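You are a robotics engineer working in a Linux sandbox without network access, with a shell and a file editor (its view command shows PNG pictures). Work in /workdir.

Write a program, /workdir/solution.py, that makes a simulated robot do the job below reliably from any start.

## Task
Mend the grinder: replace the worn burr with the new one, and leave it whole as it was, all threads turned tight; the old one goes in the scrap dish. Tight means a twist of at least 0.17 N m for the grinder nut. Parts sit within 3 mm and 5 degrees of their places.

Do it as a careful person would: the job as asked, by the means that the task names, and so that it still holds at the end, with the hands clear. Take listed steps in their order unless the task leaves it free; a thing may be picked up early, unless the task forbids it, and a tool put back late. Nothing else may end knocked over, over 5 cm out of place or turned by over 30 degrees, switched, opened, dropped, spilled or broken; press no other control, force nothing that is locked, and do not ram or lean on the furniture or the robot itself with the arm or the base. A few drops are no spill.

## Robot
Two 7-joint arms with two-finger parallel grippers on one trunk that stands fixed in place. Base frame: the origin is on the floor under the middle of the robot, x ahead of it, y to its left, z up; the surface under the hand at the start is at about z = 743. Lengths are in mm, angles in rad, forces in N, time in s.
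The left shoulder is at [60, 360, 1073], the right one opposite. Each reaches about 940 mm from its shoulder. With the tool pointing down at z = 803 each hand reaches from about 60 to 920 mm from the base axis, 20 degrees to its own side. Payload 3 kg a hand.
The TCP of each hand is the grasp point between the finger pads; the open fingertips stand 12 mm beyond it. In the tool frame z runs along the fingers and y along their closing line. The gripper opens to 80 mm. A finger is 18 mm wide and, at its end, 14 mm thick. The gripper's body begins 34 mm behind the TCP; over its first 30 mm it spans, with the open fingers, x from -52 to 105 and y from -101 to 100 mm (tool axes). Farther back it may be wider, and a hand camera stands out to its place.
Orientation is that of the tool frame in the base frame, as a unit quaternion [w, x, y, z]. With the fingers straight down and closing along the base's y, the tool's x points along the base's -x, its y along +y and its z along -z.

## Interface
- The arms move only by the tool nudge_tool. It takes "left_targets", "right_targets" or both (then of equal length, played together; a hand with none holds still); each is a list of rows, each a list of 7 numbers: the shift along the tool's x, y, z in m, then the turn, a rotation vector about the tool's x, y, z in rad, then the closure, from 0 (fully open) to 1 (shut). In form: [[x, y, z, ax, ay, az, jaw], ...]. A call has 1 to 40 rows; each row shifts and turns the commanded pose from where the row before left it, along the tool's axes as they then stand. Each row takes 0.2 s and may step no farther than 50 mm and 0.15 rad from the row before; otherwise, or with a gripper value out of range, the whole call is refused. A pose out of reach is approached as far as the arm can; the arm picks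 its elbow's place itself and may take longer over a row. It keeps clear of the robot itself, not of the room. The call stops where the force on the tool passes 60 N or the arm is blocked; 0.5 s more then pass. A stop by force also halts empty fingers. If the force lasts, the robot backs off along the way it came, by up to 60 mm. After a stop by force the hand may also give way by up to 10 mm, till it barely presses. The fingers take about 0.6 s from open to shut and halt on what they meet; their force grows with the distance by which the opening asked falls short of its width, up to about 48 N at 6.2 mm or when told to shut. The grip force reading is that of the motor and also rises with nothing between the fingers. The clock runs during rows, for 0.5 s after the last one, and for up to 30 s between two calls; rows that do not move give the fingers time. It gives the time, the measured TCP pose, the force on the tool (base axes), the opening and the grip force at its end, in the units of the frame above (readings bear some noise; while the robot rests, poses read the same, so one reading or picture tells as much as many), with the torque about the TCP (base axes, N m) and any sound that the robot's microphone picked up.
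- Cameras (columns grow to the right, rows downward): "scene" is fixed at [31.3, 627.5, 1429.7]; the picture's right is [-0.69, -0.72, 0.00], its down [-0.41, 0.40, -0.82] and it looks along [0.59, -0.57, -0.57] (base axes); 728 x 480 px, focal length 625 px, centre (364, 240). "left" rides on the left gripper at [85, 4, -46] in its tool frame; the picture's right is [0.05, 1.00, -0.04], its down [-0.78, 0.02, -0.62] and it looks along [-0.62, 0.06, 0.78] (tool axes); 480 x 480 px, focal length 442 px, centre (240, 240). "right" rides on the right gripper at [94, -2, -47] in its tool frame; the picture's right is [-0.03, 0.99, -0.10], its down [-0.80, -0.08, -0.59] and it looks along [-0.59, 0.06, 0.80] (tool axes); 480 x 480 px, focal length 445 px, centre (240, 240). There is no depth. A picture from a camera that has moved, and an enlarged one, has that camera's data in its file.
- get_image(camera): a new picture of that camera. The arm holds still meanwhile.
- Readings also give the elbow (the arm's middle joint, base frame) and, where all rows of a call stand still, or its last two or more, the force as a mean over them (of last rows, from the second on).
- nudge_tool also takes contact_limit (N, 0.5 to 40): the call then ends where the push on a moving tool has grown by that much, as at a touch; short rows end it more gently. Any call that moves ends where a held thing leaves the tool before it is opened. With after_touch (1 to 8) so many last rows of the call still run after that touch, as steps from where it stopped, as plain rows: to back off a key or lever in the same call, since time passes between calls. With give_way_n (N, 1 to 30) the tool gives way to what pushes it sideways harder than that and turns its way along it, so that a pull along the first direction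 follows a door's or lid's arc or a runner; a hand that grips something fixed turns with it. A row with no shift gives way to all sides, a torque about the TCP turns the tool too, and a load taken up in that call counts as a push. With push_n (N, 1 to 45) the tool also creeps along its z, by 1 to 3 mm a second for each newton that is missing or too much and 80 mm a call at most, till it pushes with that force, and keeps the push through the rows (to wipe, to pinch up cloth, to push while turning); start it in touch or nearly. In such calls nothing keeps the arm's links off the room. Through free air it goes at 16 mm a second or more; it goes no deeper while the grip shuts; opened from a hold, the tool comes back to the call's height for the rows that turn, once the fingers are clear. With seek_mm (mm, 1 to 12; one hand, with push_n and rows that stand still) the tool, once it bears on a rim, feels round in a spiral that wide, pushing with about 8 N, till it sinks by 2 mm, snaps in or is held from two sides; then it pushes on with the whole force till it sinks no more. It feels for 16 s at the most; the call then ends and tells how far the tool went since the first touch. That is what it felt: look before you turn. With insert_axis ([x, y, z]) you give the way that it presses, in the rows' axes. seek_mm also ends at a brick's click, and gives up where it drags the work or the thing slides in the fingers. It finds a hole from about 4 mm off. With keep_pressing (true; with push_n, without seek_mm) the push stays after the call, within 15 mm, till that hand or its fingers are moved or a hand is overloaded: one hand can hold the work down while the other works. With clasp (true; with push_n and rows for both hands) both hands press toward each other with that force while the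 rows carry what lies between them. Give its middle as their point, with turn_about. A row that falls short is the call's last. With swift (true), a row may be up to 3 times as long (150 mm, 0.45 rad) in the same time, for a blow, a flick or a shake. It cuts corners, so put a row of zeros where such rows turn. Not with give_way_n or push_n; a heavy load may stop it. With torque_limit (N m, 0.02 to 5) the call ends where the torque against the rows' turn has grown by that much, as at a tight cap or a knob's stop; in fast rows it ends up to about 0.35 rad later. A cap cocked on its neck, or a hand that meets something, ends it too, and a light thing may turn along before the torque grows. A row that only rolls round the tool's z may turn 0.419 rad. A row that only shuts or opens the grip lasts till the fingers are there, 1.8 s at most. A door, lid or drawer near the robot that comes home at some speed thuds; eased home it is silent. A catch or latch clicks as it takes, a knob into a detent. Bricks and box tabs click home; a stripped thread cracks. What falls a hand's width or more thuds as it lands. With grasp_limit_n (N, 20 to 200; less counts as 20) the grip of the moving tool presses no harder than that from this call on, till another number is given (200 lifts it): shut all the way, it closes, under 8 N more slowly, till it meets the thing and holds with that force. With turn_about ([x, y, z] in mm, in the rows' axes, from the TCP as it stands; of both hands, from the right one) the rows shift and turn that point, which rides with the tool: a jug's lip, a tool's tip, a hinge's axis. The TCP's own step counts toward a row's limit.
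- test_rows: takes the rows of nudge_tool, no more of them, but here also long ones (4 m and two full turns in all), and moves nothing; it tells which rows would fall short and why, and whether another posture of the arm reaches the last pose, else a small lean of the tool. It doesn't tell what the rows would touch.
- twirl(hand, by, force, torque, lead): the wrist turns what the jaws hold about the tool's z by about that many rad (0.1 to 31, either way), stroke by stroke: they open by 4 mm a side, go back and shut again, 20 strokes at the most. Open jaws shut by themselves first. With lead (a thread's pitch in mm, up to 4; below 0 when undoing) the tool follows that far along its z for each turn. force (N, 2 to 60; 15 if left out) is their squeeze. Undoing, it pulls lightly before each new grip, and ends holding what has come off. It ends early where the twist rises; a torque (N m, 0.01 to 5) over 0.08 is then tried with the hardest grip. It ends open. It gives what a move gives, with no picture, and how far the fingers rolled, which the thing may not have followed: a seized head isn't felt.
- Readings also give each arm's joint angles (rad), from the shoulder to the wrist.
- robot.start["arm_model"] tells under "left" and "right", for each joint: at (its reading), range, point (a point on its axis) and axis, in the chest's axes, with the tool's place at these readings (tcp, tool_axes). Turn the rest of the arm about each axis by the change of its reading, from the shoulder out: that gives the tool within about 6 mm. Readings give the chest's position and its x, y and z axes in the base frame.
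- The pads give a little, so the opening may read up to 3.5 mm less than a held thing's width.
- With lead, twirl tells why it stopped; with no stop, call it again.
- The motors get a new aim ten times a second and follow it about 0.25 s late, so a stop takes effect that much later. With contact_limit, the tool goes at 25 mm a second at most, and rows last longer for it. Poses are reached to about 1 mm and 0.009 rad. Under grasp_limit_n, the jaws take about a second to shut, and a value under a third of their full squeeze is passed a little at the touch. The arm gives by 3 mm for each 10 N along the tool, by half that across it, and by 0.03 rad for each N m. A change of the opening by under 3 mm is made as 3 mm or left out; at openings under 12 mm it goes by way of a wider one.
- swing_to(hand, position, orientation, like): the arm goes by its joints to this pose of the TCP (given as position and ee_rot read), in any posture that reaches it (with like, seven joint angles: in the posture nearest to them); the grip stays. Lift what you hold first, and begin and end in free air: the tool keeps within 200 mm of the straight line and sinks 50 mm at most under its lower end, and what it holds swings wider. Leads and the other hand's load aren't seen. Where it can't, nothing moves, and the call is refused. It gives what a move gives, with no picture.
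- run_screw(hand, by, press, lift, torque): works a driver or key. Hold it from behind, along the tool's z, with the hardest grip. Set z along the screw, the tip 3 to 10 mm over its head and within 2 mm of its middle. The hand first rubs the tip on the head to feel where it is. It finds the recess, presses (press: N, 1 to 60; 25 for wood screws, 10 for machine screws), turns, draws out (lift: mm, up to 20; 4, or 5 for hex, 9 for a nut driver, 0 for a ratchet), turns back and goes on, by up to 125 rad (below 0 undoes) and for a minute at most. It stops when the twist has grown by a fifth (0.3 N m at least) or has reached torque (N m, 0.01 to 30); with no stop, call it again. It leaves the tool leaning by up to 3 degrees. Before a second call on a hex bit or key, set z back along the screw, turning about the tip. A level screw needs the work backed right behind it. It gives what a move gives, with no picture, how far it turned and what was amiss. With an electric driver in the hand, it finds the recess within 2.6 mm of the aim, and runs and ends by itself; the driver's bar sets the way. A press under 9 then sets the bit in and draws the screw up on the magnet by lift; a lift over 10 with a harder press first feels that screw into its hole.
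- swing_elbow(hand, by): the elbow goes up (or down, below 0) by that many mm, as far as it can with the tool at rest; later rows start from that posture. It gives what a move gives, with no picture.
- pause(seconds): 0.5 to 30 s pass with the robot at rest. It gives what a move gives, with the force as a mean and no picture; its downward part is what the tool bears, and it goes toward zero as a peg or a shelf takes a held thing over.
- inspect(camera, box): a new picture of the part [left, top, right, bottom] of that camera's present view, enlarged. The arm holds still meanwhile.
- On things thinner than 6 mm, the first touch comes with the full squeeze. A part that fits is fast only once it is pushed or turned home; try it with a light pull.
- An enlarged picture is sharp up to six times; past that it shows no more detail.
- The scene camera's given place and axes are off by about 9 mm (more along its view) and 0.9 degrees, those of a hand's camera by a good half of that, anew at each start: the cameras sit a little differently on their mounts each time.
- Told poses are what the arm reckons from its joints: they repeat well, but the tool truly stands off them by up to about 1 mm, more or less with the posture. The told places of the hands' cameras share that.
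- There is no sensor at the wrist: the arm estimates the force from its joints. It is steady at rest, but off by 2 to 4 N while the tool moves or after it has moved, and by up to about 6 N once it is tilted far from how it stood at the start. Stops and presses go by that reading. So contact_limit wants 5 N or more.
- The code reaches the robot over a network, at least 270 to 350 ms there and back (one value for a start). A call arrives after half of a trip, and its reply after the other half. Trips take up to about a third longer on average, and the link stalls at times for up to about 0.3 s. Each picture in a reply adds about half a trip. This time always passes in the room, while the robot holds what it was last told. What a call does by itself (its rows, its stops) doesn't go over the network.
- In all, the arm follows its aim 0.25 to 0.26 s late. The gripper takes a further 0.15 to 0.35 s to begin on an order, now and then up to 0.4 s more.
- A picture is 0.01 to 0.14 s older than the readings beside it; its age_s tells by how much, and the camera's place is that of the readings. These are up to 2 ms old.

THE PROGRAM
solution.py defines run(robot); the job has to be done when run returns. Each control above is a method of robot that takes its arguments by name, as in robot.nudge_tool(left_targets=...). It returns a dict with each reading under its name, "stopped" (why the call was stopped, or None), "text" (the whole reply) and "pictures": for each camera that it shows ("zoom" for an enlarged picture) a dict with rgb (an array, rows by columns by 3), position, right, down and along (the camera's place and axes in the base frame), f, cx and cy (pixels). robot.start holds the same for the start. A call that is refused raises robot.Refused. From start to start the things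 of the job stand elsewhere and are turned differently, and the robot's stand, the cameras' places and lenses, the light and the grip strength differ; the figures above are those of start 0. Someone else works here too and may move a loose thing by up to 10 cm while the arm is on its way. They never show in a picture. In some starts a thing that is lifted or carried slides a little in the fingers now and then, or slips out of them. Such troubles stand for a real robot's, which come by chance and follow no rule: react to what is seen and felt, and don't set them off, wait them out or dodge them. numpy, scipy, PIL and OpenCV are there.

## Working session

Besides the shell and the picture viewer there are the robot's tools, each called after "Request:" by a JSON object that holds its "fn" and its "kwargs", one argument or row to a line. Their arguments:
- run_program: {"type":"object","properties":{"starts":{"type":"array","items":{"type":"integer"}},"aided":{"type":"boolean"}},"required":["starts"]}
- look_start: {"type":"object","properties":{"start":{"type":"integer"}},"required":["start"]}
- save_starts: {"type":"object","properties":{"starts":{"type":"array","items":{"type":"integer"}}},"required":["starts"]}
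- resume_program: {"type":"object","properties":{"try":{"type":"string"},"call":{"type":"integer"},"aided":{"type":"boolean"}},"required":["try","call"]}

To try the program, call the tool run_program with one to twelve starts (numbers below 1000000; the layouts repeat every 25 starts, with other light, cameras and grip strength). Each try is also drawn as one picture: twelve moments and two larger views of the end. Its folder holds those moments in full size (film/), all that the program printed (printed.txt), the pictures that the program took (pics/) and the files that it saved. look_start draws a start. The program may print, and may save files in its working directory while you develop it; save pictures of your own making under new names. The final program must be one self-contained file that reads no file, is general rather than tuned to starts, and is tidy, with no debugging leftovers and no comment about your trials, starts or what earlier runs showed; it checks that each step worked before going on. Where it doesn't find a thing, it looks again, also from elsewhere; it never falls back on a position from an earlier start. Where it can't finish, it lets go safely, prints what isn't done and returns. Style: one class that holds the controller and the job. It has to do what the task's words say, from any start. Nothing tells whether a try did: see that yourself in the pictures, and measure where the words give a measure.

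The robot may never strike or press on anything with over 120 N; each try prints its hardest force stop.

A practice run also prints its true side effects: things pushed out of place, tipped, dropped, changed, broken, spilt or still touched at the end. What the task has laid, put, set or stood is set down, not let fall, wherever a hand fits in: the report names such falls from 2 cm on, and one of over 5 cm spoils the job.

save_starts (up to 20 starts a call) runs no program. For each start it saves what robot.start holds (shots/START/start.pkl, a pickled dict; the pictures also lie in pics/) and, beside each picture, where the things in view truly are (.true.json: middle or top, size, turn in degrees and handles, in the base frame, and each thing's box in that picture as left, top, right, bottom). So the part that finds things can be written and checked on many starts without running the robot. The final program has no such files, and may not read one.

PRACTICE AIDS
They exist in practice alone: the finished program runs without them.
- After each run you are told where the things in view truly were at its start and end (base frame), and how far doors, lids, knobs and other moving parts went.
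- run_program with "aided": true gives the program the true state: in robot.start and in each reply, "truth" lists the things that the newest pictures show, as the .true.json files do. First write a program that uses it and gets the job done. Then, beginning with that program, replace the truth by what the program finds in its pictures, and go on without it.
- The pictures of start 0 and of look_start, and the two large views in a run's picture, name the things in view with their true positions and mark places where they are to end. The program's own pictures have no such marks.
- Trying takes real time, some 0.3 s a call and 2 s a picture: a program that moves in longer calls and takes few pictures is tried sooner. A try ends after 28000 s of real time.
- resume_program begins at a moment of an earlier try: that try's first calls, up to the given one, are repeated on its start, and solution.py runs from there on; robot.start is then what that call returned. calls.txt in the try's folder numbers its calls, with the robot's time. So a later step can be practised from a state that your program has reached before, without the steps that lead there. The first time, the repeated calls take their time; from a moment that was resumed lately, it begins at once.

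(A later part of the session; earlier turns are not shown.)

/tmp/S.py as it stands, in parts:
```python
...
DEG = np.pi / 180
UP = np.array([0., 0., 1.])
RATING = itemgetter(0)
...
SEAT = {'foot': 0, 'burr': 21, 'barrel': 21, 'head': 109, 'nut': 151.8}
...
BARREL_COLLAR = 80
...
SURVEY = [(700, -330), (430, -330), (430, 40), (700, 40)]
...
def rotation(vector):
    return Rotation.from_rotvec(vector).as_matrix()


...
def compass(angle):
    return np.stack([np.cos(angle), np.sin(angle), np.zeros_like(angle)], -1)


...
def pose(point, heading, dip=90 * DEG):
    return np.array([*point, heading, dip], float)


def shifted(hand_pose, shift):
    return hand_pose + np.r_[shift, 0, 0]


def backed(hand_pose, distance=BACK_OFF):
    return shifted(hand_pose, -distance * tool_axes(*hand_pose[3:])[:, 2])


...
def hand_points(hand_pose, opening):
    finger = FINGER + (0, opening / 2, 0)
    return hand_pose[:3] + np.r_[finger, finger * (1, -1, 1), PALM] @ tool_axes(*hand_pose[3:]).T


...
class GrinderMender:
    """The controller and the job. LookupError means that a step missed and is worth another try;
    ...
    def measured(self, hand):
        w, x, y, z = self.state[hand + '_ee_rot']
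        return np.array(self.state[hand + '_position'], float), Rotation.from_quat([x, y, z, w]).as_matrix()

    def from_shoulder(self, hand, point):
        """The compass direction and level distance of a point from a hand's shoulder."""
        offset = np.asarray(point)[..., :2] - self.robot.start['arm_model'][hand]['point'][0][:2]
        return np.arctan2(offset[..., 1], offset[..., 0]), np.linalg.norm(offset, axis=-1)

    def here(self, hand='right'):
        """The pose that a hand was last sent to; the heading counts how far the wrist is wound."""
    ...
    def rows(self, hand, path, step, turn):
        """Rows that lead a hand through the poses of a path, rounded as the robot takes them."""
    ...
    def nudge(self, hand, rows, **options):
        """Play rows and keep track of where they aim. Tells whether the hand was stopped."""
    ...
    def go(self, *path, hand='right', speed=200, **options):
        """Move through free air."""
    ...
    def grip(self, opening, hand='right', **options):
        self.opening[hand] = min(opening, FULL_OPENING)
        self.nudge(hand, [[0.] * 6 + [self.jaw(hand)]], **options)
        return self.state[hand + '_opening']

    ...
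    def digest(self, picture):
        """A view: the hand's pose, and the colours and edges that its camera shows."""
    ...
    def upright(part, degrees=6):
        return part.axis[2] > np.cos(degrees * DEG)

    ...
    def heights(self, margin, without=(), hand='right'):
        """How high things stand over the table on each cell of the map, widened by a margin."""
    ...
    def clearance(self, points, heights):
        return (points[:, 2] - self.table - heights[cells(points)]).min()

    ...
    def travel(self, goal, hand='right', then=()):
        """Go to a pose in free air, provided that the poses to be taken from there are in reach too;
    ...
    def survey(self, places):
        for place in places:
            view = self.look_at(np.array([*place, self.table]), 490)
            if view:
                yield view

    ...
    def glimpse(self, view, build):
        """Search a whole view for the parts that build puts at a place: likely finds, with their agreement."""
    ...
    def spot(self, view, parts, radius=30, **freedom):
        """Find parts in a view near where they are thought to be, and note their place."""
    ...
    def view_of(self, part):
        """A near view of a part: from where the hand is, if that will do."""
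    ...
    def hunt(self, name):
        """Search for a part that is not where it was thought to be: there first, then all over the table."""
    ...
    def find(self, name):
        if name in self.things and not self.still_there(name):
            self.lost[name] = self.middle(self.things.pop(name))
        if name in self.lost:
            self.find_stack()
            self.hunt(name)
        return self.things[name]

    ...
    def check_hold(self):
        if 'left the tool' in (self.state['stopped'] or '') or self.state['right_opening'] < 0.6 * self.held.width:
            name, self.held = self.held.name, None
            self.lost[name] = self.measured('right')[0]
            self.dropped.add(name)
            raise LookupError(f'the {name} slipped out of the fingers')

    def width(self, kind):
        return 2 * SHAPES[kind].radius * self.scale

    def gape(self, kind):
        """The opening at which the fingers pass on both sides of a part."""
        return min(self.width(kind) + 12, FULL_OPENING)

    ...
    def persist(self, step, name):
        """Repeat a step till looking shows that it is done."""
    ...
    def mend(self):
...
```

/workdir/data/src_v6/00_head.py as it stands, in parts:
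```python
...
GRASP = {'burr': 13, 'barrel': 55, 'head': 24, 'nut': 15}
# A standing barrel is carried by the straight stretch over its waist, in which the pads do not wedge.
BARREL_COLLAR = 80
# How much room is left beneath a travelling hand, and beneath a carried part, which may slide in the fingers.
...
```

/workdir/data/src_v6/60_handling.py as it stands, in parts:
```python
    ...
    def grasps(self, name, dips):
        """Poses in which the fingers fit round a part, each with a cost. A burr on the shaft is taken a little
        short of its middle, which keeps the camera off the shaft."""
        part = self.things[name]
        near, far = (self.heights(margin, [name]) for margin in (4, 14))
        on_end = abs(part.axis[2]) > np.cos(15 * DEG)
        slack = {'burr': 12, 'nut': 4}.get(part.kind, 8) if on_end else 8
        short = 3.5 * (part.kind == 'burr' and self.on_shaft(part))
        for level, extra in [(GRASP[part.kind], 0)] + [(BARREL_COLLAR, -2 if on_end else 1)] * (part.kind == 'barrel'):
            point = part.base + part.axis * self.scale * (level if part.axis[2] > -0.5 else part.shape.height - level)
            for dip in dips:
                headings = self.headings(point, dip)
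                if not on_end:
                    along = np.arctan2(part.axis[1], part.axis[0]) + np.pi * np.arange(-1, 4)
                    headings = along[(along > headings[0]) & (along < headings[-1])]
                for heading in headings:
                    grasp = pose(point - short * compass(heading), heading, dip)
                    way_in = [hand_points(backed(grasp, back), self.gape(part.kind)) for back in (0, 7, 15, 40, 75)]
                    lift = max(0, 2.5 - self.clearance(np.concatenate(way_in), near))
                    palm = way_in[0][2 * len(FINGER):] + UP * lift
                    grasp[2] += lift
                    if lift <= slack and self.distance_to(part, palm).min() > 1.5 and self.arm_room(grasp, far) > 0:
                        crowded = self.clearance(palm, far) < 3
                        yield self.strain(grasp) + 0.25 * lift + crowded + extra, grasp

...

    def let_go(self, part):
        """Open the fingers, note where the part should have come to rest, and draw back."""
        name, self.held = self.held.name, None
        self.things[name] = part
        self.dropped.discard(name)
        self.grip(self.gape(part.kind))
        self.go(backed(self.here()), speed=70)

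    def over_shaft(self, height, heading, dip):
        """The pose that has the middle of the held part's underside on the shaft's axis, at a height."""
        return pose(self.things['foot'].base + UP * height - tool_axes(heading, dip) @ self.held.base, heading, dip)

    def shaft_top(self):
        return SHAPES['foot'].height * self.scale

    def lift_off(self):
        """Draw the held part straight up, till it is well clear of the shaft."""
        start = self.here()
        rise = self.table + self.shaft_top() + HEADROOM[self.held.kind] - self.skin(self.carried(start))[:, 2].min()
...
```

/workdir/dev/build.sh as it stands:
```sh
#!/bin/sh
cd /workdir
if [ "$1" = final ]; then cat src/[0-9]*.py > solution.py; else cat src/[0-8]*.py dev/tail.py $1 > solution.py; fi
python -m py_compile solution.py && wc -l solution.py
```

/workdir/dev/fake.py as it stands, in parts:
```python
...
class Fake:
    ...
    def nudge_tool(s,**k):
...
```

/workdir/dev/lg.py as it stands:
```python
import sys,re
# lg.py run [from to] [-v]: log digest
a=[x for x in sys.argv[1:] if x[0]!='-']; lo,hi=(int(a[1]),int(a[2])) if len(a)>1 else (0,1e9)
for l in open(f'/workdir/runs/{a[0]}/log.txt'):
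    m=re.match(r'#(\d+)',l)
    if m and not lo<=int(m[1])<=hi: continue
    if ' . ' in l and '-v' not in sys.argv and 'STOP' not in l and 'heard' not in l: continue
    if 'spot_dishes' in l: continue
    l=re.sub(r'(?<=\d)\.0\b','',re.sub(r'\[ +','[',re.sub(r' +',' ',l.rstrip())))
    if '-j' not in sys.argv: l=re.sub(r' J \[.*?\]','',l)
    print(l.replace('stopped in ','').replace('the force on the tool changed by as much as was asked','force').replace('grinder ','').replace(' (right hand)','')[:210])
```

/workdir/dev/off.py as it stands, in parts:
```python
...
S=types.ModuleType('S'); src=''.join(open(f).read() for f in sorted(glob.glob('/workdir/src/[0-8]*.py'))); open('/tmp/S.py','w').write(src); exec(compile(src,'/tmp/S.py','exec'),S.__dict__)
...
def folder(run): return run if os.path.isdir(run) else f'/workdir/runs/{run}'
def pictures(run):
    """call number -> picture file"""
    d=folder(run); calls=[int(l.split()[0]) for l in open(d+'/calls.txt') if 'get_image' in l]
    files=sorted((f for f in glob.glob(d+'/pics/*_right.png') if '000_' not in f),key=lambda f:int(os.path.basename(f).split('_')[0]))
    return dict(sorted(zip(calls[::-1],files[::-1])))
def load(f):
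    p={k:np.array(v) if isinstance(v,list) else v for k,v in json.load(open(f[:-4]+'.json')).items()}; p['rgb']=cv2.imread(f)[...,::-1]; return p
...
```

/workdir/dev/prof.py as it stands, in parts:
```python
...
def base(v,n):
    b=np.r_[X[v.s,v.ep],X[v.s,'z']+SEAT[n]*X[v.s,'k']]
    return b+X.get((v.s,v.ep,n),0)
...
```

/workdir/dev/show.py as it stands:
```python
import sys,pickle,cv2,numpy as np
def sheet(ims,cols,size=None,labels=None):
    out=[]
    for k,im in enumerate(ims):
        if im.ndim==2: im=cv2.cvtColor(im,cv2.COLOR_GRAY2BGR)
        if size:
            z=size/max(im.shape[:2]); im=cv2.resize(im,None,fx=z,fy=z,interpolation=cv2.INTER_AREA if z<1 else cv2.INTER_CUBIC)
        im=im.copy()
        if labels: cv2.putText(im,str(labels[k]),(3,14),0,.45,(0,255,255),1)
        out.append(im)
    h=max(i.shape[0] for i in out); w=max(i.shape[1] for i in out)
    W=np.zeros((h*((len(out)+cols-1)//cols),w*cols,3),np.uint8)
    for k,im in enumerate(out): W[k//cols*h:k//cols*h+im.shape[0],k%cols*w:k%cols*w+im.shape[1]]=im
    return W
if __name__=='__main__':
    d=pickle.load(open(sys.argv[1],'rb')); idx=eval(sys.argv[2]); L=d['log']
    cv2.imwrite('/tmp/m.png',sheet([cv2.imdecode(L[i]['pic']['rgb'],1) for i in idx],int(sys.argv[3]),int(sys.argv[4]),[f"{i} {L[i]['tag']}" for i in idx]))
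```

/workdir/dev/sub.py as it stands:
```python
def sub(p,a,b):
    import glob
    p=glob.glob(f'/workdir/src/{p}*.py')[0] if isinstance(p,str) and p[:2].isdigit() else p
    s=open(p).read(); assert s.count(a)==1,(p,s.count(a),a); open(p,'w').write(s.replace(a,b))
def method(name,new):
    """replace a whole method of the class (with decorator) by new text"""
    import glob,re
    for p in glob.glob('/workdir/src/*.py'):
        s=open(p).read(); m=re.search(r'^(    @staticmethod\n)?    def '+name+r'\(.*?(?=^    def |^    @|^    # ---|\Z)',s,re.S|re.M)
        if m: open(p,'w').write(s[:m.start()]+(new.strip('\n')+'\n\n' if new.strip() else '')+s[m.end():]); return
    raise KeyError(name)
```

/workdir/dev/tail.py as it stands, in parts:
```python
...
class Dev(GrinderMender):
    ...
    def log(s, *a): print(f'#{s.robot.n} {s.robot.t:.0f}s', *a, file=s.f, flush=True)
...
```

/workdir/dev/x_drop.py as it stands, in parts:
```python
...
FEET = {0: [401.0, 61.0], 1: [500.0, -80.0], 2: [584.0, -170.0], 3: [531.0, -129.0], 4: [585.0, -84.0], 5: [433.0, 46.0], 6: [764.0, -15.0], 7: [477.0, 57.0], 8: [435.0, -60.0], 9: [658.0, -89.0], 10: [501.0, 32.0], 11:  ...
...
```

View /workdir/pics/pp.png

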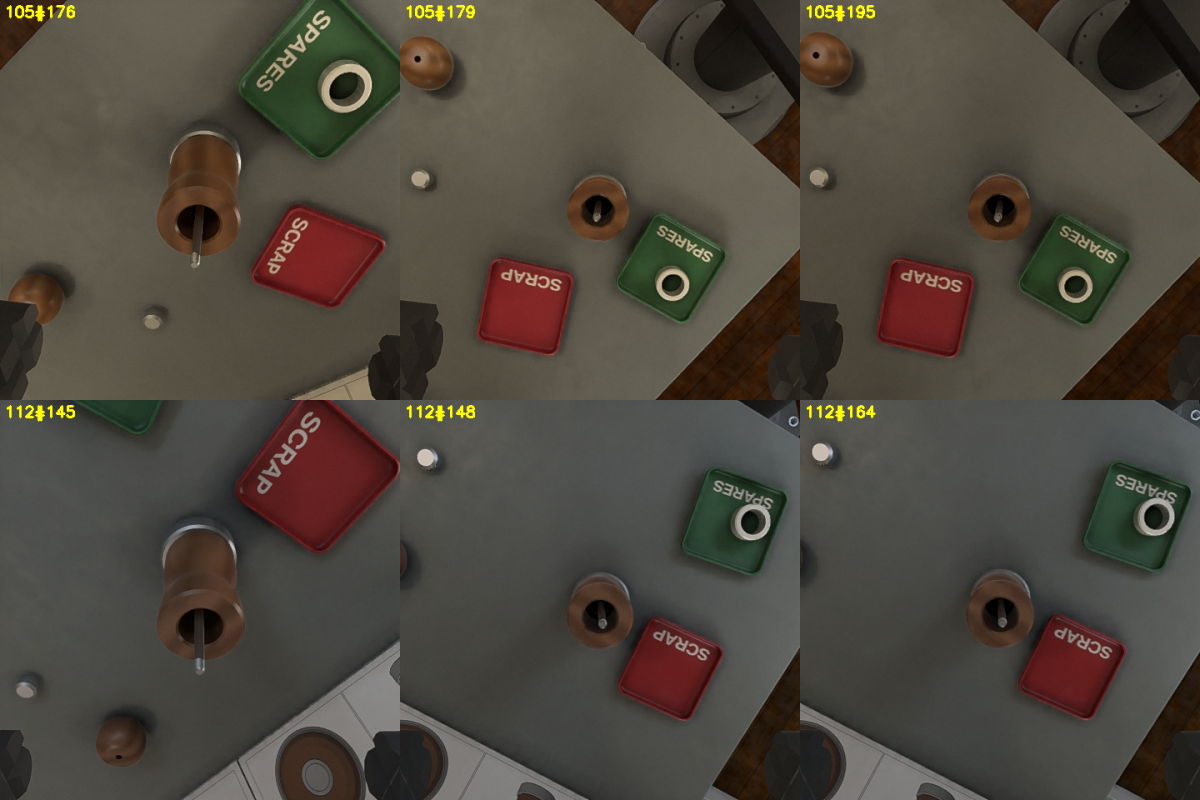

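```bash
cd /workdir && for f in runs/0{29,30,33,34,35,36,39,40}_*/log.txt; do awk -v f=$f '/DROP/{d=NR} /slipped out|slid in the/ && /!! (lay_aside|put_on|scrap|recover)/{ if(!(d && NR-d<14)) print substr(f,6,12), $1, $4,$5,$6,$7,$8,$9,$10 }' $f; done; ls runs/041_start105; cat runs/041_start105/printed.txt | head; ls runs/041_start105/film
```

```text
029_start7/l #109 lay_aside head LookupError('the head slipped out of
029_start8/l #89 lay_aside nut LookupError('the nut slipped out of
030_start37/ #223 put_on head LookupError('the head slipped out of
030_start38/ #245 put_on head LookupError('the head slipped out of
030_start38/ #268 put_on head LookupError('the head slipped out of
030_start38/ #859 put_on nut LookupError('the nut slipped out of
030_start38/ #887 put_on nut LookupError('the nut slipped out of
034_start61/ #119 lay_aside head LookupError('the head slipped out of
034_start61/ #281 put_on nut LookupError('the nut slipped out of
035_start68/ #236 put_on head LookupError('the head slipped out of
035_start74/ #269 put_on nut LookupError('the nut slipped out of
035_start74/ #351 put_on nut LookupError('the nut slipped out of
035_start78/ #213 put_on barrel LookupError('the barrel slipped out of
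036_start91/ #340 put_on nut LookupError('the nut slipped out of
039_start17/ #205 scrap worn burr LookupError('the worn burr slipped
039_start17/ #334 put_on nut LookupError('the nut slipped out of
039_start18/ #166 lay_aside barrel LookupError('the barrel slipped out of
040_start7/l #232 put_on barrel LookupError('the barrel slipped out of
calls.txt
film
film.png
pics
printed.txt
solution.py
Trying again: the nut slipped out of the fingers.
Trying again: the barrel slipped out of the fingers.
Giving up: the grinder no longer stands in view. Not done: lay aside the barrel, scrap the worn burr, put on the new burr, put on the barrel, put on the head, put on the nut, scrap the worn burr.
00_0s.png
01_29s.png
02_47s.png
03_78s.png
04_99s.png
05_135s.png
06_161s.png
07_208s.png
08_250s.png
09_314s.png
10_379s.png
11_456s.png
```

```bash
cd /workdir && python dev/lg.py 040_start7 226 234 -v | cut -c1-200; for r in 105 112; do echo; tail -40 runs/041_start$r/calls.txt | head -20 | tr '\n' ';'; done
```

```text
#226 543s spot True 0.85 barrel [549.4 -342.8 793.8] tilt 0 err [0.4 0.2 -0.2] truetilt 0
#227 545s . go>dropping r 2 [524.6 -388.3 84.9] [62 10] e [-0.7 -0.4 0.2] F [2.3 -3.5 -1.7] Tz 0.26 op 68.8
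#228 545s spot True 0.82 barrel [549.3 -342.7 793.8] tilt 0 err [0.3 0.3 -0.2] truetilt 0
#229 549s . creep>dropping r 14 [549.5 -342.1 75.5] [62 10] e [0.1 0.7 -0.2] F [1.5 -3.2 0.7] Tz 0.13 op 68.8
#230 551s . grip>dropping r 1 [549.4 -342.3 75.6] [62 10] e [0 0.5 -0.1] F [1.7 -3.3 0.6] Tz 0.14 op 55.5
#230 551s pick barrel -> True
#232 553s TRUE barrel [501, -324, 777] tilt 90 yaw 52
#232 553s . go>dropping r 20 [542.3 -303.9 128] [66 10] e [0 0 0] F [3.4 -4.3 0.1] Tz 0.25 op 4.9 STOP row 4: the held thing left the tool; the commanded pose is now the
#232 553s !! slide_on LookupError('the barrel slipped out of the fingers')
#232 553s !! put_on barrel LookupError('the barrel slipped out of the fingers')
#233 555s TRUE barrel [495, -332, 777] tilt 90 yaw 52
#233 555s . grip>dropping r 1 [542.4 -303.8 128.2] [66 10] e [0.1 0.1 0.2] F [3.4 -3.8 -0.1] Tz 0.25 op 39.9
#234 559s . creep>dropping r 19 [524.5 -344.7 159.9] [66 10] e [-0 -0.2 -0.1] F [1.8 -3.3 -1] Tz 0.03 op 39.9
#234 559s recover ->
#234 559s == put_on barrel

156 391.7 s nudge_tool;157 394.6 s nudge_tool;158 396.1 s nudge_tool;159 398.1 s nudge_tool;160 398.5 s get_image;161 399.3 s test_rows;162 401.8 s nudge_tool;163 402.1 s get_image;164 403.4 s test_rows;165 406.6 s nudge_tool;166 411.7 s nudge_tool;167 412.1 s get_image;168 413.8 s nudge_tool;169 417.4 s nudge_tool;170 419.5 s nudge_tool;171 421.6 s nudge_tool;172 423.2 s nudge_tool;173 426.7 s nudge_tool;174 427.2 s test_rows;175 430.5 s nudge_tool;
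125 351.3 s nudge_tool;126 354.3 s nudge_tool;127 355.8 s nudge_tool;128 357.9 s nudge_tool;129 358.3 s get_image;130 359.1 s test_rows;131 361.6 s nudge_tool;132 361.9 s get_image;133 363.2 s test_rows;134 366.5 s nudge_tool;135 371.6 s nudge_tool;136 371.9 s get_image;137 373.7 s nudge_tool;138 377.4 s nudge_tool;139 379.3 s nudge_tool;140 381.8 s nudge_tool;141 383.2 s nudge_tool;142 386.8 s nudge_tool;143 387.3 s test_rows;144 390.7 s nudge_tool;
```

```bash
cd /workdir && cat dev/x_stick.py; ls runs | grep -E "^03[78]"; grep -h "RES " runs/037_*/log.txt | head -12 | cut -c1-200; sed -n '/^def RESUME/,$p' runs/037_start*/solution.py 2>/dev/null | head -40
```

```text
def by_truth(m):
    T = m.robot.T; f = T['grinder foot']
    m.scale = f['size'][2] / 160.8; m.table = f['centre'][2] - f['size'][2] / 2
    m.things = {p.kind: p for p in m.whole_grinder(np.array([*f['centre'][:2], m.table]))}
def RESUME(m):
    by_truth(m); T = m.robot.T
    m.go(REST['left'], hand='left')
    m.go(pose([450, -420, 1130], m.here()[3]))
    b = m.things['barrel']; heading = m.from_shoulder('left', b.base)[0] - 62 * DEG
    m.travel(backed(pose(b.base + UP * 55, heading, 3 * DEG), 90), 'left')
    for level, limit in [(55, 200), (52, 200), (58, 200), (49, 200), (61, 200), (46, 200), (43, 200), (40, 200), (65, 200), (70, 200), (76, 200), (82, 200), (55, 30), (52, 30), (55, 200)]:
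        c0 = np.array(T['grinder barrel']['centre'], float)
        hold = pose([*c0[:2], b.base[2] + level * m.scale], heading, 3 * DEG)
        m.creep(hold, hand='left', limit=15)
        o1 = m.grip(0, 'left', grasp_limit_n=limit); z1 = m.measured('left')[0][2]
        f0 = m.state['left_ft_force'][2]
        m.nudge('left', m.rows('left', [shifted(m.here('left'), -UP * 10)], 2, 0.05))
        o2 = m.state['left_opening']; z2 = m.measured('left')[0][2]; f1 = m.state['left_ft_force'][2]
        m.nudge('left', m.rows('left', [np.r_[m.here('left')[:2], z2, hold[3:]]], 3, 0.05))
        c1 = np.array(T['grinder barrel']['centre'], float)
        m.grip(80, 'left')
        c2 = np.array(T['grinder barrel']['centre'], float)
        m.log('RES', level, limit, 'open', round(o1 / m.scale, 1), round(o2 / m.scale, 1), 'slid', round(z2 - z1, 1), 'F', round(f1 - f0, 1), 'drag', c2 - c1, T['grinder barrel']['tilt'])
    m.grip(0, 'left')
    try:
        m.nudge('left', [[0.] * 6 + [1.]] * 8, push_n=24, insert_axis=[-1, 0, 0.05], keep_pressing=True)
        m.log('RES keep', m.state['text'][-900:])
        m.nudge('right', m.roll(1, 80), torque_limit=0.02)
        m.log('RES after stop', m.state['stopped'], m.state['left_ft_force'])
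        r = m.robot.pause(seconds=2); m.log('RES', r['left_ft_force'], r['left_position'])
        m.grip(80, 'left')
        m.log('RES', m.state['left_ft_force'], m.state['left_position'])
    except m.robot.Refused as e: m.log('RES refused', e)
037_start63
037_start69
037_start73
037_start85
038_start61
038_start63
038_start69
038_start85
def RESUME(m):
    for s in [(m.prepare, 'new burr'), (m.lay_aside, 'nut'), (m.lay_aside, 'head'), (m.lay_aside, 'barrel')]: m.persist(*s)
    out = open('res.txt', 'w'); rng = np.random.default_rng(int(m.table * 100)); T = m.robot.T
    def where(): return np.array(T['grinder barrel']['centre'], float)
    home = where(); h0 = m.from_shoulder('right', home)[0] + 60 * DEG
    def still(op, n=1): return [[0.] * 6 + [1 - op / 80]] * n
    m.opening['right'] = 80
    m.travel(backed(pose([*home[:2], m.table + 55], h0, 10 * DEG)))
    for k in range(110):
        if T['grinder barrel']['tilt'] > 5: print('tipped', k); break
        cond = 'ABCDF'[k % 5]; c = where(); h = h0 + rng.uniform(-16, 16) * DEG
        g = pose([*c[:2], m.table + m.scale * (80 if cond == 'B' else 55) + rng.uniform(-1, 1)], h, (30 if cond == 'F' else 10) * DEG)
        g = shifted(g, compass(h) * rng.uniform(-1, 1)); rel = (T['grinder barrel']['yaw'] - h / DEG) % 360
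        m.opening['right'] = 80; m.go(backed(g, 45), g, speed=90)
        w = m.grip(0, grasp_limit_n=22 if cond == 'C' else 200)
        g2 = g.copy(); g2[:2] += np.clip(home[:2] - c[:2], -15, 15); g2[3] += rng.uniform(-8, 8) * DEG
        m.go(shifted(g, UP * 10), shifted(g2, UP * 10), shifted(g2, UP * 2), shifted(g2, -UP * 1.5), speed=50)
        c = where(); side = compass(g2[3] + 90 * DEG)
        if cond == 'D': m.nudge('right', still(0, 5), grasp_limit_n=20)
        w2 = m.state['right_opening']
        m.grip(w + 20); d = (where() - c) @ side; notes = []
        for _ in range(6):
            if abs((where() - c) @ side) < 4: break
            fix = rng.choice(['regrip', 'pitch', 'yaw', 'light'])
            if fix == 'regrip': m.grip(0, grasp_limit_n=200)
            elif fix == 'light': m.grip(0, grasp_limit_n=20)
            else:
                e = np.array([0, 0, 0, 0, 12 * DEG] if fix == 'pitch' else [0, 0, 0, 15 * DEG, 0]); a = m.here()
                m.go(shifted(a, -UP * 3) + e, a - 0.4 * e, a, speed=40); m.grip(w + 3)
            c = where(); m.grip(w + 20); notes.append(f'{fix}:{(where() - c) @ side:.0f}')
        c = where(); m.go(backed(m.here(), 45), speed=70)
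        print(k, cond, f'{rel:.0f}', w, w2, f'{d:.0f}', f'{np.linalg.norm(where() - c):.0f}', *notes, file=out, flush=True)
"""Mend the grinder: take it apart, swap the worn burr for the new one, and put it together again.

The right hand looks and handles the parts; the left one steadies the grinder while the nut is turned.
Lengths are in mm. A pose of a hand is [x, y, z, heading, dip]: its closing line is always level,
the heading is the compass direction of its camera side, and the dip is how steeply its fingers point down.
"""
from contextlib import suppress
from copy import copy
```

```bash
cd /workdir && awk '/^def RESUME/{f=1} /^"""Mend/{if(f)exit} f' runs/038_start85/solution.py | head -40; echo; awk '{k=$2; n[k]++; if($6>=4||$6<=-4){s[k]++; if($6>0)p[k]++}; w[k]+=$4} END{for(k in n) print k,n[k],s[k]+0,p[k]+0,w[k]/n[k]}' runs/037_*/res.txt; for f in runs/037_*/res.txt; do awk -v f=$f '($6>=4||$6<=-4){printf "%s/%s/%s ",$2,$3,$6} END{print f}' $f; done; head -12 runs/038_start85/res.txt
```

```text
def RESUME(m):
    m.persist(m.prepare, 'new burr')
    out = open('res.txt', 'w'); rng = np.random.default_rng(int(m.table * 100)); T = m.robot.T
    def where(): return np.array(T['grinder barrel']['centre'], float)
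    m.steady(); h0 = m.steadying[3]; m.grip(60, 'left'); m.aim['left'] = m.measured('left'); m.grip(80, 'left')
    for k in range(60):
        cond = ['L0', 'L4', 'L7'][k % 3]; c = where(); h = h0 + rng.uniform(-12, 12) * DEG
        g = shifted(pose([*c[:2], m.table + m.scale * 76], h, 3 * DEG), compass(h) * (rng.uniform(-1, 1) - int(cond[1])))
        m.go(backed(g, 15), g, hand='left', speed=60)
        w = m.grip(0, 'left'); down = (-UP @ m.aim['left'][1]).round(3).tolist()
        m.nudge('left', [[0.] * 6 + [1.]] * 10, push_n=24, insert_axis=down, keep_pressing=True)
        c1 = where(); side = compass(h + 90 * DEG); w2 = m.state['left_opening']; z = m.measured('left')[0][2] - g[2]; t = T['grinder barrel']['tilt']
        m.grip(w2 + 8, 'left'); m.aim['left'] = m.measured('left'); m.grip(80, 'left')
        print(k, cond, f'{(c1 - c) @ compass(h):.0f}/{z:.0f}/{t}', w, w2, f'{(where() - c1) @ side:.0f}', 0, file=out, flush=True)
        m.go(backed(m.here('left'), 25), hand='left', speed=70)
    m.stop_steadying()
    for s in [(m.lay_aside, 'nut'), (m.lay_aside, 'head'), (m.lay_aside, 'barrel')]: m.persist(*s)
    home = where(); h0 = m.from_shoulder('right', home)[0] + 60 * DEG
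    m.opening['right'] = 80
    m.travel(backed(pose([*home[:2], m.table + 55], h0, 10 * DEG)))
    for k in range(80):
        if T['grinder barrel']['tilt'] > 5: print('tipped', k); break
        cond = ['B0', 'G4', 'G7', 'H0'][k % 4]; c = where(); h = h0 + rng.uniform(-16, 16) * DEG
        g = pose([*c[:2], m.table + m.scale * (80 if cond == 'B0' else 55) + rng.uniform(-1, 1)], h, (20 if cond == 'H0' else 10) * DEG)
        g = shifted(g, compass(h) * (rng.uniform(-1, 1) - int(cond[1])))
        m.opening['right'] = 80; m.go(backed(g, 45), g, speed=90)
        w = m.grip(0)
        g2 = g.copy(); g2[:2] += np.clip(home[:2] - c[:2], -15, 15); g2[3] += rng.uniform(-8, 8) * DEG
        m.go(shifted(g, UP * 15), shifted(g2, UP * 15), speed=50); t = T['grinder barrel']['tilt']; slid = (where() - c - g2[:3] + g[:3]) @ compass(h)
        m.go(shifted(g2, UP * 2), shifted(g2, -UP * 1.5), speed=50)
        c = where(); side = compass(g2[3] + 90 * DEG); w2 = m.state['right_opening']
        m.grip(w + 20); d = (where() - c) @ side
        if abs(d) > 4: a = m.here(); m.go(shifted(a, -UP * 2) + [0, 0, 0, 15 * DEG, 0], a, speed=40)
        c = where(); m.go(backed(m.here(), 45), speed=70)
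        print(k, cond, f'{slid:.0f}/{t}', w, w2, f'{d:.0f}', f'{np.linalg.norm(where() - c):.0f}', file=out, flush=True)

A 71 10 6 51.3831
B 71 0 0 57.5225
C 71 4 3 51.5887
D 70 7 2 51.3371
F 70 0 0 51.6443
A/182/-9 A/196/9 runs/037_start63/res.txt
A/146/10 D/170/9 D/182/-10 A/212/10 C/201/5 C/229/4 runs/037_start69/res.txt
runs/037_start73/res.txt
A/176/10 A/219/-10 C/224/-10 C/207/10 D/191/-9 D/182/11 A/179/-9 D/208/-9 A/207/10 D/215/-10 A/213/9 A/222/-9 D/219/-10 runs/037_start85/res.txt
0 L0 0/1/0 50.5 50.5 0 0
1 L4 1/0/0 51.5 51.5 -2 0
2 L7 -0/1/0 51.5 51.5 0 0
3 L0 0/-0/0 50.2 50.2 0 0
4 L4 0/-0/0 51.5 51.5 0 0
5 L7 1/-1/0 50.2 50.2 -1 0
6 L0 -0/1/0 50.2 50.2 0 0
7 L4 -1/1/0 50.2 50.2 0 0
8 L7 1/-1/0 50.5 50.5 0 0
9 L0 0/0/0 51.1 51.1 0 0
10 L4 -0/0/0 51.1 51.1 0 0
11 L7 -0/0/0 50.8 50.8 0 0
```

```bash
cd /workdir && awk '{k=$2; n[k]++; if($6>=4||$6<=-4){s[k]++; if($7>3)p[k]++}} END{for(k in n) print k,"n",n[k],"stuck",s[k]+0,"still dragged",p[k]+0}' runs/038_*/res.txt; for f in runs/038_*/res.txt; do awk -v f=$f '($6>=4||$6<=-4){printf "%s/%s/%s ",$2,$6,$7} END{print f}' $f; done; for f in runs/037_*/res.txt; do awk -v f=$f 'NR==1{lo=hi=$3} {if($3<lo)lo=$3; if($3>hi)hi=$3} END{print f,lo,hi,NR}' $f; done; awk '$2=="F"{printf "%s ",$3}' runs/037_start85/res.txt
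```

```text
L7 n 80 stuck 0 still dragged 0
H0 n 80 stuck 8 still dragged 0
G4 n 80 stuck 8 still dragged 0
L0 n 80 stuck 0 still dragged 0
G7 n 80 stuck 9 still dragged 0
B0 n 80 stuck 2 still dragged 0
L4 n 80 stuck 0 still dragged 0
runs/038_start61/res.txt
H0/-9/0 H0/-10/0 G4/9/0 G7/-10/0 H0/-9/0 G7/-10/0 G7/-10/0 H0/9/0 G4/8/0 G7/-9/0 runs/038_start63/res.txt
G7/6/0 G4/5/0 G7/-4/0 G4/-9/0 G7/-4/0 G4/9/0 runs/038_start69/res.txt
G4/9/0 B0/9/0 H0/9/0 G7/-9/0 G4/9/0 B0/10/0 G7/-7/0 G4/-10/0 H0/-10/0 H0/-10/0 H0/10/0 runs/038_start85/res.txt
runs/037_start63/res.txt 165 205 23
runs/037_start69/res.txt 133 249 110
runs/037_start73/res.txt 79 203 110
runs/037_start85/res.txt 167 240 110
191 169 192 184 204 216 204 188 198 197 196 196 220 216 211 223 217 219 240 223 209 212 
```

```bash
cd /workdir/dev && python - <<'E'
from sub import *
method('find_stack','''
    def sight_stack(self):
        """Look for the foot and what is on its shaft, where a lost part may sit too and hide the rest."""
        foot, stack = self.things['foot'], self.stack()
        extras = [[]] + [[name.split()[-1]] for name in self.lost]

        def look_closely(radius):
            view = self.view_of(foot)
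            return any(self.spot(view, stack + self.assembled(foot.base, kinds), radius, play=(0.7, 0.7, 0.3))
                       for kinds in extras)

        def build(base, kinds):
            moved = [self.part(part.kind, part.base - foot.base + base, part.axis) for part in stack]
            return moved + self.assembled(base, kinds)

        if look_closely(60):
            return True
        for view in self.survey([foot.base[:2]] + SURVEY):
            finds = [find for kinds in extras for find in self.glimpse(view, partial(build, kinds=kinds))]
            agreement, found = max(finds, key=RATING, default=(0, None))
            if agreement > 0.5:
                for part, place in zip(stack, found):
                    part.base = place.base
                if look_closely(30):
                    return True
        return False

    def find_stack(self):
        if not self.sight_stack():
            raise RuntimeError('the grinder no longer stands in view')
''')
method('whole_grinder','''
    def assembled(self, base, kinds=('foot', 'barrel', 'head', 'nut')):
        """Parts in their places in a grinder that stands on a point."""
        return [self.part(kind, base + UP * SEAT[kind] * self.scale) for kind in kinds]
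''')
sub('50',"""            self.find_stack()
            self.hunt(name)
""","""            in_view = self.sight_stack()
            self.hunt(name)
            if not in_view:
                self.find_stack()
""")
sub('00',"from copy import copy\n","from copy import copy\nfrom functools import partial\n")
E
sed -i 's/whole_grinder/assembled/g' ../src/*.py
cat > x_ease.py <<'E'

def RESUME(m):
    for s in [(m.prepare, 'new burr'), (m.lay_aside, 'nut'), (m.lay_aside, 'head'), (m.lay_aside, 'barrel')]: m.persist(*s)
    out = open('res.txt', 'w'); rng = np.random.default_rng(int(m.table * 100)); T = m.robot.T
    def where(): return np.array(T['grinder barrel']['centre'], float)
    home = where(); h0 = m.from_shoulder('right', home)[0] + 60 * DEG
    m.opening['right'] = 80
    m.travel(backed(pose([*home[:2], m.table + 55], h0, 10 * DEG)))
    for k in range(120):
        if T['grinder barrel']['tilt'] > 5: print('tipped', k); break
        cond = ['sink', 'yaw', 'both'][k % 3]; c = where(); h = h0 + rng.uniform(-16, 16) * DEG
        g = pose([*c[:2], m.table + m.scale * 55 + rng.uniform(-1, 1)], h, 10 * DEG)
        g = shifted(g, compass(h) * rng.uniform(-1, 1)); rel = (T['grinder barrel']['yaw'] - h / DEG) % 360
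        m.opening['right'] = 80; m.go(backed(g, 45), g, speed=90)
        w = m.grip(0)
        g2 = g.copy(); g2[:2] += np.clip(home[:2] - c[:2], -15, 15); g2[3] += (rng.uniform(-6, 6) + np.clip(0.2 * (200 - rel), -15, 15)) * DEG
        m.go(shifted(g, UP * 10), shifted(g2, UP * 10), shifted(g2, UP * 2), shifted(g2, -UP * 1.5), speed=50)
        c = where(); side = compass(g2[3] + 90 * DEG)
        m.grip(w + 7); d = (where() - c) @ side; a = m.here(); turn = np.array([0, 0, 0, 12 * DEG, 0])
        if cond == 'sink': m.go(shifted(a, -UP * 6), a, speed=30)
        elif cond == 'yaw': m.go(a + turn, a, speed=30)
        else: m.go(shifted(a, -UP * 4) + turn, a, speed=30)
        c1 = where(); t = T['grinder barrel']['tilt']; m.grip(w + 21); d2 = (where() - c1) @ side
        c2 = where()
        if abs(d2) > 3: m.go(shifted(a, -UP * 2) + [0, 0, 0, 15 * DEG, 0], a, speed=40)
        m.go(backed(m.here(), 45), speed=70)
        print(k, cond, f'{rel:.0f}', w, f'{d:.0f}', f'{np.linalg.norm(c1 - c):.0f}', t, f'{d2:.0f}', f'{np.linalg.norm(where() - c2):.0f}', file=out, flush=True)
E
cd .. && dev/build.sh dev/x_ease.py && cat > dev/st.py <<'E'
from off import *
for run,n,foot,sc in (('041_start105',176,[434,45,815],None),('041_start112',145,[514,27,818],None)):
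    P=pictures(run); s=int(run[-3:])%25
    st=pickle.load(open(f'/workdir/shots/{s}/start.pkl','rb')); st['pictures']['right']=load(folder(run)+'/pics/000_right.png')
    m=S.GrinderMender(types.SimpleNamespace(start=st)); m.scale=.97 if s==5 else 1.; m.table=foot[2]-80.4*m.scale
    b=np.array([*foot[:2],m.table]); m.things=dict(zip(('foot','worn burr'),m.assembled(b,('foot','burr')))); m.lost={'barrel':b}
    m.view_of=lambda p:m.digest(load(P[n])); m.survey=lambda p:[]
    print(m.sight_stack(),m.things['foot'].base)
    for p in m.things.values(): p.base=p.base+[70,70,0]
    m.survey=lambda p:[m.digest(load(P[n+3]))]; print(m.sight_stack(),m.things['foot'].base)
E
cd dev && python st.py
```

```text
1599 solution.py
False [434.    45.   737.01]
False [432.62  43.97 737.01]
True [509.71  35.41 737.6 ]
False [579.71 105.41 737.6 ]
```

Request:
{"fn": "run_program", "kwargs": {
  "starts": [63,69,85,73],
  "aided": true
}}

```text
start 63: the program ran to its end; ended at 1891 s after 986 calls; force stops 0; side effects: none; picture: runs/042_start63/film.png
truly, at the start (base frame, mm): grinder foot middle [347.0, -161.0, 828.0], turned -85.0 degrees; burr middle [385.0, 0.0, 761.0], turned 37.0 degrees; grinder barrel middle [347.0, -161.0, 816.0], turned -85.0 degrees; grinder head middle [347.0, -161.0, 877.0], turned -85.0 degrees; grinder nut middle [347.0, -161.0, 906.0], turned -85.0 degrees; mill scrap top [520.0, -149.0, 752.0], turned -133.0 degrees; spares dish middle [372.0, -7.0, 754.0], turned -98.0 degrees; scrap dish middle [520.0, -149.0, 754.0], turned -133.0 degrees; box leaflet middle [772.0, -620.0, 885.0], turned -95.0 degrees; grinder leaflet middle [809.0, -186.0, 885.0], turned -95.0 degrees
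truly, at the end (base frame, mm): grinder foot middle [346.0, -162.0, 828.0], turned -85.0 degrees; burr middle [385.0, 0.0, 761.0], turned 37.0 degrees; grinder barrel middle [581.0, -279.0, 795.0], turned -88.0 degrees; grinder nut middle [519.0, -371.0, 756.0], turned -23.0 degrees; mill scrap top [520.0, -149.0, 752.0], turned -133.0 degrees; scrap dish middle [520.0, -149.0, 754.0], turned -133.0 degrees; grinder leaflet middle [809.0, -186.0, 885.0], turned -95.0 degrees; box leaflet middle [772.0, -620.0, 885.0], turned -95.0 degrees; spares dish middle [372.0, -7.0, 754.0], turned -98.0 degrees

start 69: the program ran to its end; ended at 1982 s after 992 calls; force stops 0; side effects: none; picture: runs/042_start69/film.png
truly, at the start (base frame, mm): grinder foot middle [533.0, -114.0, 811.0], turned -109.0 degrees; burr middle [479.0, 107.0, 745.0], turned 32.0 degrees; grinder barrel middle [533.0, -114.0, 799.0], turned -109.0 degrees; grinder head middle [533.0, -114.0, 860.0], turned -109.0 degrees; grinder nut middle [533.0, -114.0, 889.0], turned -109.0 degrees; mill scrap top [645.0, -18.0, 736.0], turned -94.0 degrees; spares dish middle [466.0, 115.0, 738.0], turned -102.0 degrees; scrap dish middle [645.0, -18.0, 738.0], turned -94.0 degrees
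truly, at the end (base frame, mm): grinder foot middle [536.0, -116.0, 811.0], turned -110.0 degrees; burr middle [479.0, 107.0, 745.0], turned 32.0 degrees; grinder barrel middle [551.0, -520.0, 779.0], turned -111.0 degrees; grinder head middle [551.0, -370.0, 753.0], turned -128.0 degrees; grinder nut middle [671.0, -250.0, 740.0], turned -132.0 degrees; worn burr middle [536.0, -116.0, 762.0], turned -109.0 degrees; mill scrap top [645.0, -18.0, 736.0], turned -94.0 degrees; box leaflet middle [892.0, -498.0, 869.0], turned -96.0 degrees

start 85: the program ran to its end; ended at 1900 s after 985 calls; force stops 0; side effects: none; picture: runs/042_start85/film.png
truly, at the start (base frame, mm): grinder foot middle [501.0, 32.0, 825.0], turned -81.0 degrees; burr middle [401.0, 138.0, 760.0], turned -119.0 degrees; grinder barrel middle [501.0, 32.0, 813.0], turned -81.0 degrees; grinder head middle [501.0, 32.0, 873.0], turned -81.0 degrees; grinder nut middle [501.0, 32.0, 903.0], turned -163.0 degrees; mill scrap top [558.0, 224.0, 750.0], turned 105.0 degrees; scrap dish middle [558.0, 224.0, 752.0], turned 105.0 degrees; spares dish middle [424.0, 132.0, 752.0], turned -66.0 degrees
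truly, at the end (base frame, mm): grinder foot middle [501.0, 31.0, 825.0], turned -82.0 degrees; burr middle [401.0, 138.0, 760.0], turned -119.0 degrees; grinder barrel middle [550.0, -370.0, 793.0], turned -102.0 degrees; grinder head middle [491.0, -220.0, 767.0], turned -96.0 degrees; grinder nut middle [641.0, -99.0, 754.0], turned -110.0 degrees; mill scrap top [558.0, 224.0, 750.0], turned 105.0 degrees; scrap dish middle [558.0, 224.0, 752.0], turned 105.0 degrees

start 73: the program ran to its end; ended at 1846 s after 987 calls; force stops 0; side effects: none; picture: runs/042_start73/film.png
truly, at the start (base frame, mm): grinder foot middle [458.0, -43.0, 828.0], turned -161.0 degrees; burr middle [395.0, 99.0, 762.0], turned -57.0 degrees; grinder barrel middle [458.0, -43.0, 816.0], turned -161.0 degrees; grinder head middle [458.0, -43.0, 876.0], turned -161.0 degrees; grinder nut middle [458.0, -43.0, 904.0], turned -161.0 degrees; mill scrap top [632.0, 58.0, 753.0], turned -11.0 degrees
truly, at the end (base frame, mm): grinder foot middle [458.0, -43.0, 828.0], turned -160.0 degrees; burr middle [395.0, 99.0, 762.0], turned -57.0 degrees; grinder barrel middle [670.0, -279.0, 796.0], turned -96.0 degrees; grinder head middle [520.0, -280.0, 770.0], turned -176.0 degrees; worn burr middle [458.0, -43.0, 779.0], turned -160.0 degrees; mill scrap top [632.0, 58.0, 753.0], turned -11.0 degrees; box leaflet middle [949.0, -379.0, 875.0], turned -78.0 degrees; scrap dish middle [632.0, 58.0, 755.0], turned -11.0 degrees; grinder leaflet middle [848.0, 60.0, 875.0], turned -80.0 degrees
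```

```bash
cd /workdir && awk '{k=$2; n[k]++; if($5>=2||$5<=-2){s[k]++; if($8>=3||$8<=-3)q[k]++}; if($8>=3||$8<=-3)p[k]++; if($6>m[k])m[k]=$6; if($7>t[k])t[k]=$7; if($9>8)z[k]++} END{for(k in n) print k,"n",n[k],"stuck at first",s[k]+0,"of them still",q[k]+0,"all still",p[k]+0,"max moved",m[k],"tilt",t[k]+0,z[k]+0}' runs/042_*/res.txt; awk '($5>=2||$5<=-2||$8>=3||$8<=-3)' runs/042_*/res.txt | sort -k2,2 | awk '{printf "%s %s/%s/%s/%s; ",$2,$3,$5,$6,$8}'
```

```text
yaw n 160 stuck at first 12 of them still 0 all still 0 max moved 4 tilt 0 0
both n 160 stuck at first 18 of them still 0 all still 0 max moved 3 tilt 0 0
sink n 160 stuck at first 16 of them still 0 all still 0 max moved 3 tilt 0 0
both 215/-3/1/0; both 197/3/1/0; both 209/-3/1/0; both 212/-3/3/0; both 213/3/1/0; both 228/3/0/0; both 204/3/2/0; both 188/-3/2/0; both 189/-3/2/0; both 209/-4/1/0; both 169/3/3/0; both 182/2/2/0; both 184/-3/1/0; both 183/3/2/0; both 214/3/3/0; both 214/-4/2/0; both 203/3/2/0; both 208/2/2/0; sink 208/3/1/0; sink 186/-2/1/0; sink 214/-3/1/0; sink 208/3/1/0; sink 186/-2/1/0; sink 207/4/2/0; sink 203/2/1/0; sink 198/3/1/0; sink 191/-2/2/0; sink 182/-4/3/0; sink 206/4/3/0; sink 222/-3/2/0; sink 191/-3/1/0; sink 184/-3/2/0; sink 177/-3/2/0; sink 197/3/2/0; yaw 193/-2/1/0; yaw 207/3/3/0; yaw 210/-3/2/0; yaw 200/4/3/0; yaw 209/-3/2/0; yaw 206/2/2/0; yaw 200/4/4/0; yaw 219/2/2/0; yaw 208/4/2/0; yaw 208/3/3/0; yaw 183/2/2/0; yaw 184/-3/2/0; 
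```

```bash
cd /workdir/dev && python - <<'E'
from sub import *
method('let_go','''
    def let_go(self, part):
        """Open the fingers, note where the part should have come to rest, and draw back."""
        name, self.held = self.held.name, None
        self.things[name] = part
        self.dropped.discard(name)
        if name == 'barrel' and self.upright(part):
            self.ease_off_barrel()
        self.grip(self.gape(part.kind))
        self.go(backed(self.here()), speed=70)

    def ease_off_barrel(self):
        """A pad can wedge in the barrel's waist. A short stroke downward, with the fingers barely open, frees it."""
        self.grip(self.state['right_opening'] + 7)
        start = self.here()
        room = self.clearance(hand_points(start, self.opening['right']), self.heights(2, ['barrel']))
        self.go(shifted(start, -UP * np.clip(room, 0, 6)), start, speed=30)
''')
sub('60',"[(BARREL_COLLAR, -2 if on_end else 1)]","[(BARREL_COLLAR, 2.5)]")
sub('00',"# A standing barrel is carried by the straight stretch over its waist, in which the pads do not wedge.\n","# The barrel is held most surely by its waist; where the hand does not fit there, it takes the collar above.\n")
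E
cat > x_drop2.py <<'E'

def RESUME(m):
    f = m.robot.T['grinder foot']['centre']; key = min(FEET, key=lambda k: np.hypot(FEET[k][0] - f[0], FEET[k][1] - f[1]))
    plan = list(PLAN.get(key, [])); nudge = m.nudge
    def dropping(h, rows, **o):
        who = [f.name for f in traceback.extract_stack()]
        if m.held and h == 'right':
            for p in plan:
                if p[0] == m.held.name and p[1] in who:
                    plan.remove(p); k = int(p[2] * len(rows)); jaw = 1 - (m.width(m.held.kind) + 7) / 80; m.log('DROP', p)
                    m.robot.nudge_tool(right_targets=rows[:k] + [[0.] * 6 + [jaw]])
                    for r in rows[:k]:
                        at, axes = m.aim[h]; m.aim[h] = (at + 1000 * axes @ r[:3], axes @ rotation(r[3:6]))
                    try: m.state = m.robot.nudge_tool(right_targets=(rows[k:] or [[0.] * 6 + [1.]]) if p[1] == 'lift_off' else [[0.] * 6 + [1.]]); m.aim[h] = m.measured(h); m.check_hold(); m.log('still held'); return False
                    finally: m.opening[h] = 0
        return nudge(h, rows, **o)
    m.nudge = dropping; m.mend()
E
grep ^FEET x_drop.py >> x_drop2.py; cat >> x_drop2.py <<'E'
PLAN = {5: [('barrel', 'lift_off', .45)], 12: [('barrel', 'lift_off', .8), ('head', 'feel_down', 0)], 0: [('head', 'lift_off', .6), ('worn burr', 'lift_off', .5)],
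        1: [('nut', 'lift_off', .9), ('new burr', 'feel_down', .7)], 9: [('barrel', 'feel_down', .2)], 14: [('barrel', 'lift_off', 1.), ('new burr', 'feel_down', 0)],
        15: [('head', 'lift_off', 1.), ('barrel', 'feel_down', .9)], 23: [('worn burr', 'lift_off', 1.), ('head', 'feel_down', .5)]}
E
cd .. && dev/build.sh dev/x_drop2.py && cd dev && sed -i 's/whole_grinder/assembled/g' fake.py && timeout 500 python fake.py "[0]" | tail -5
```

```text
1602 solution.py
The grinder is mended.
0 [401.  62.] sim 493 cpu 16 P nut h142 d90 z163 s0.6 | R [ 148 -162] h190 d90 z12 s0.2 t0 | P head h180 d90 z130 s0.0 | R [  88 -281] h190 d90 z21 s0.2 t0 | P barr h60 d10 z74 s0.0 | R [238 -72] h70 d10 z52 s0.2 t0 | P worn h60 d22 z36 s0.0 | R [147  69] h90 d46 z24 s0.2 t24 | P new  h245 d50 z21 s2.8 | P barr h60 d10 z54 s0.0 | P head h180 d90 z23 s0.0 | P nut h180 d90 z15 s0.0
```

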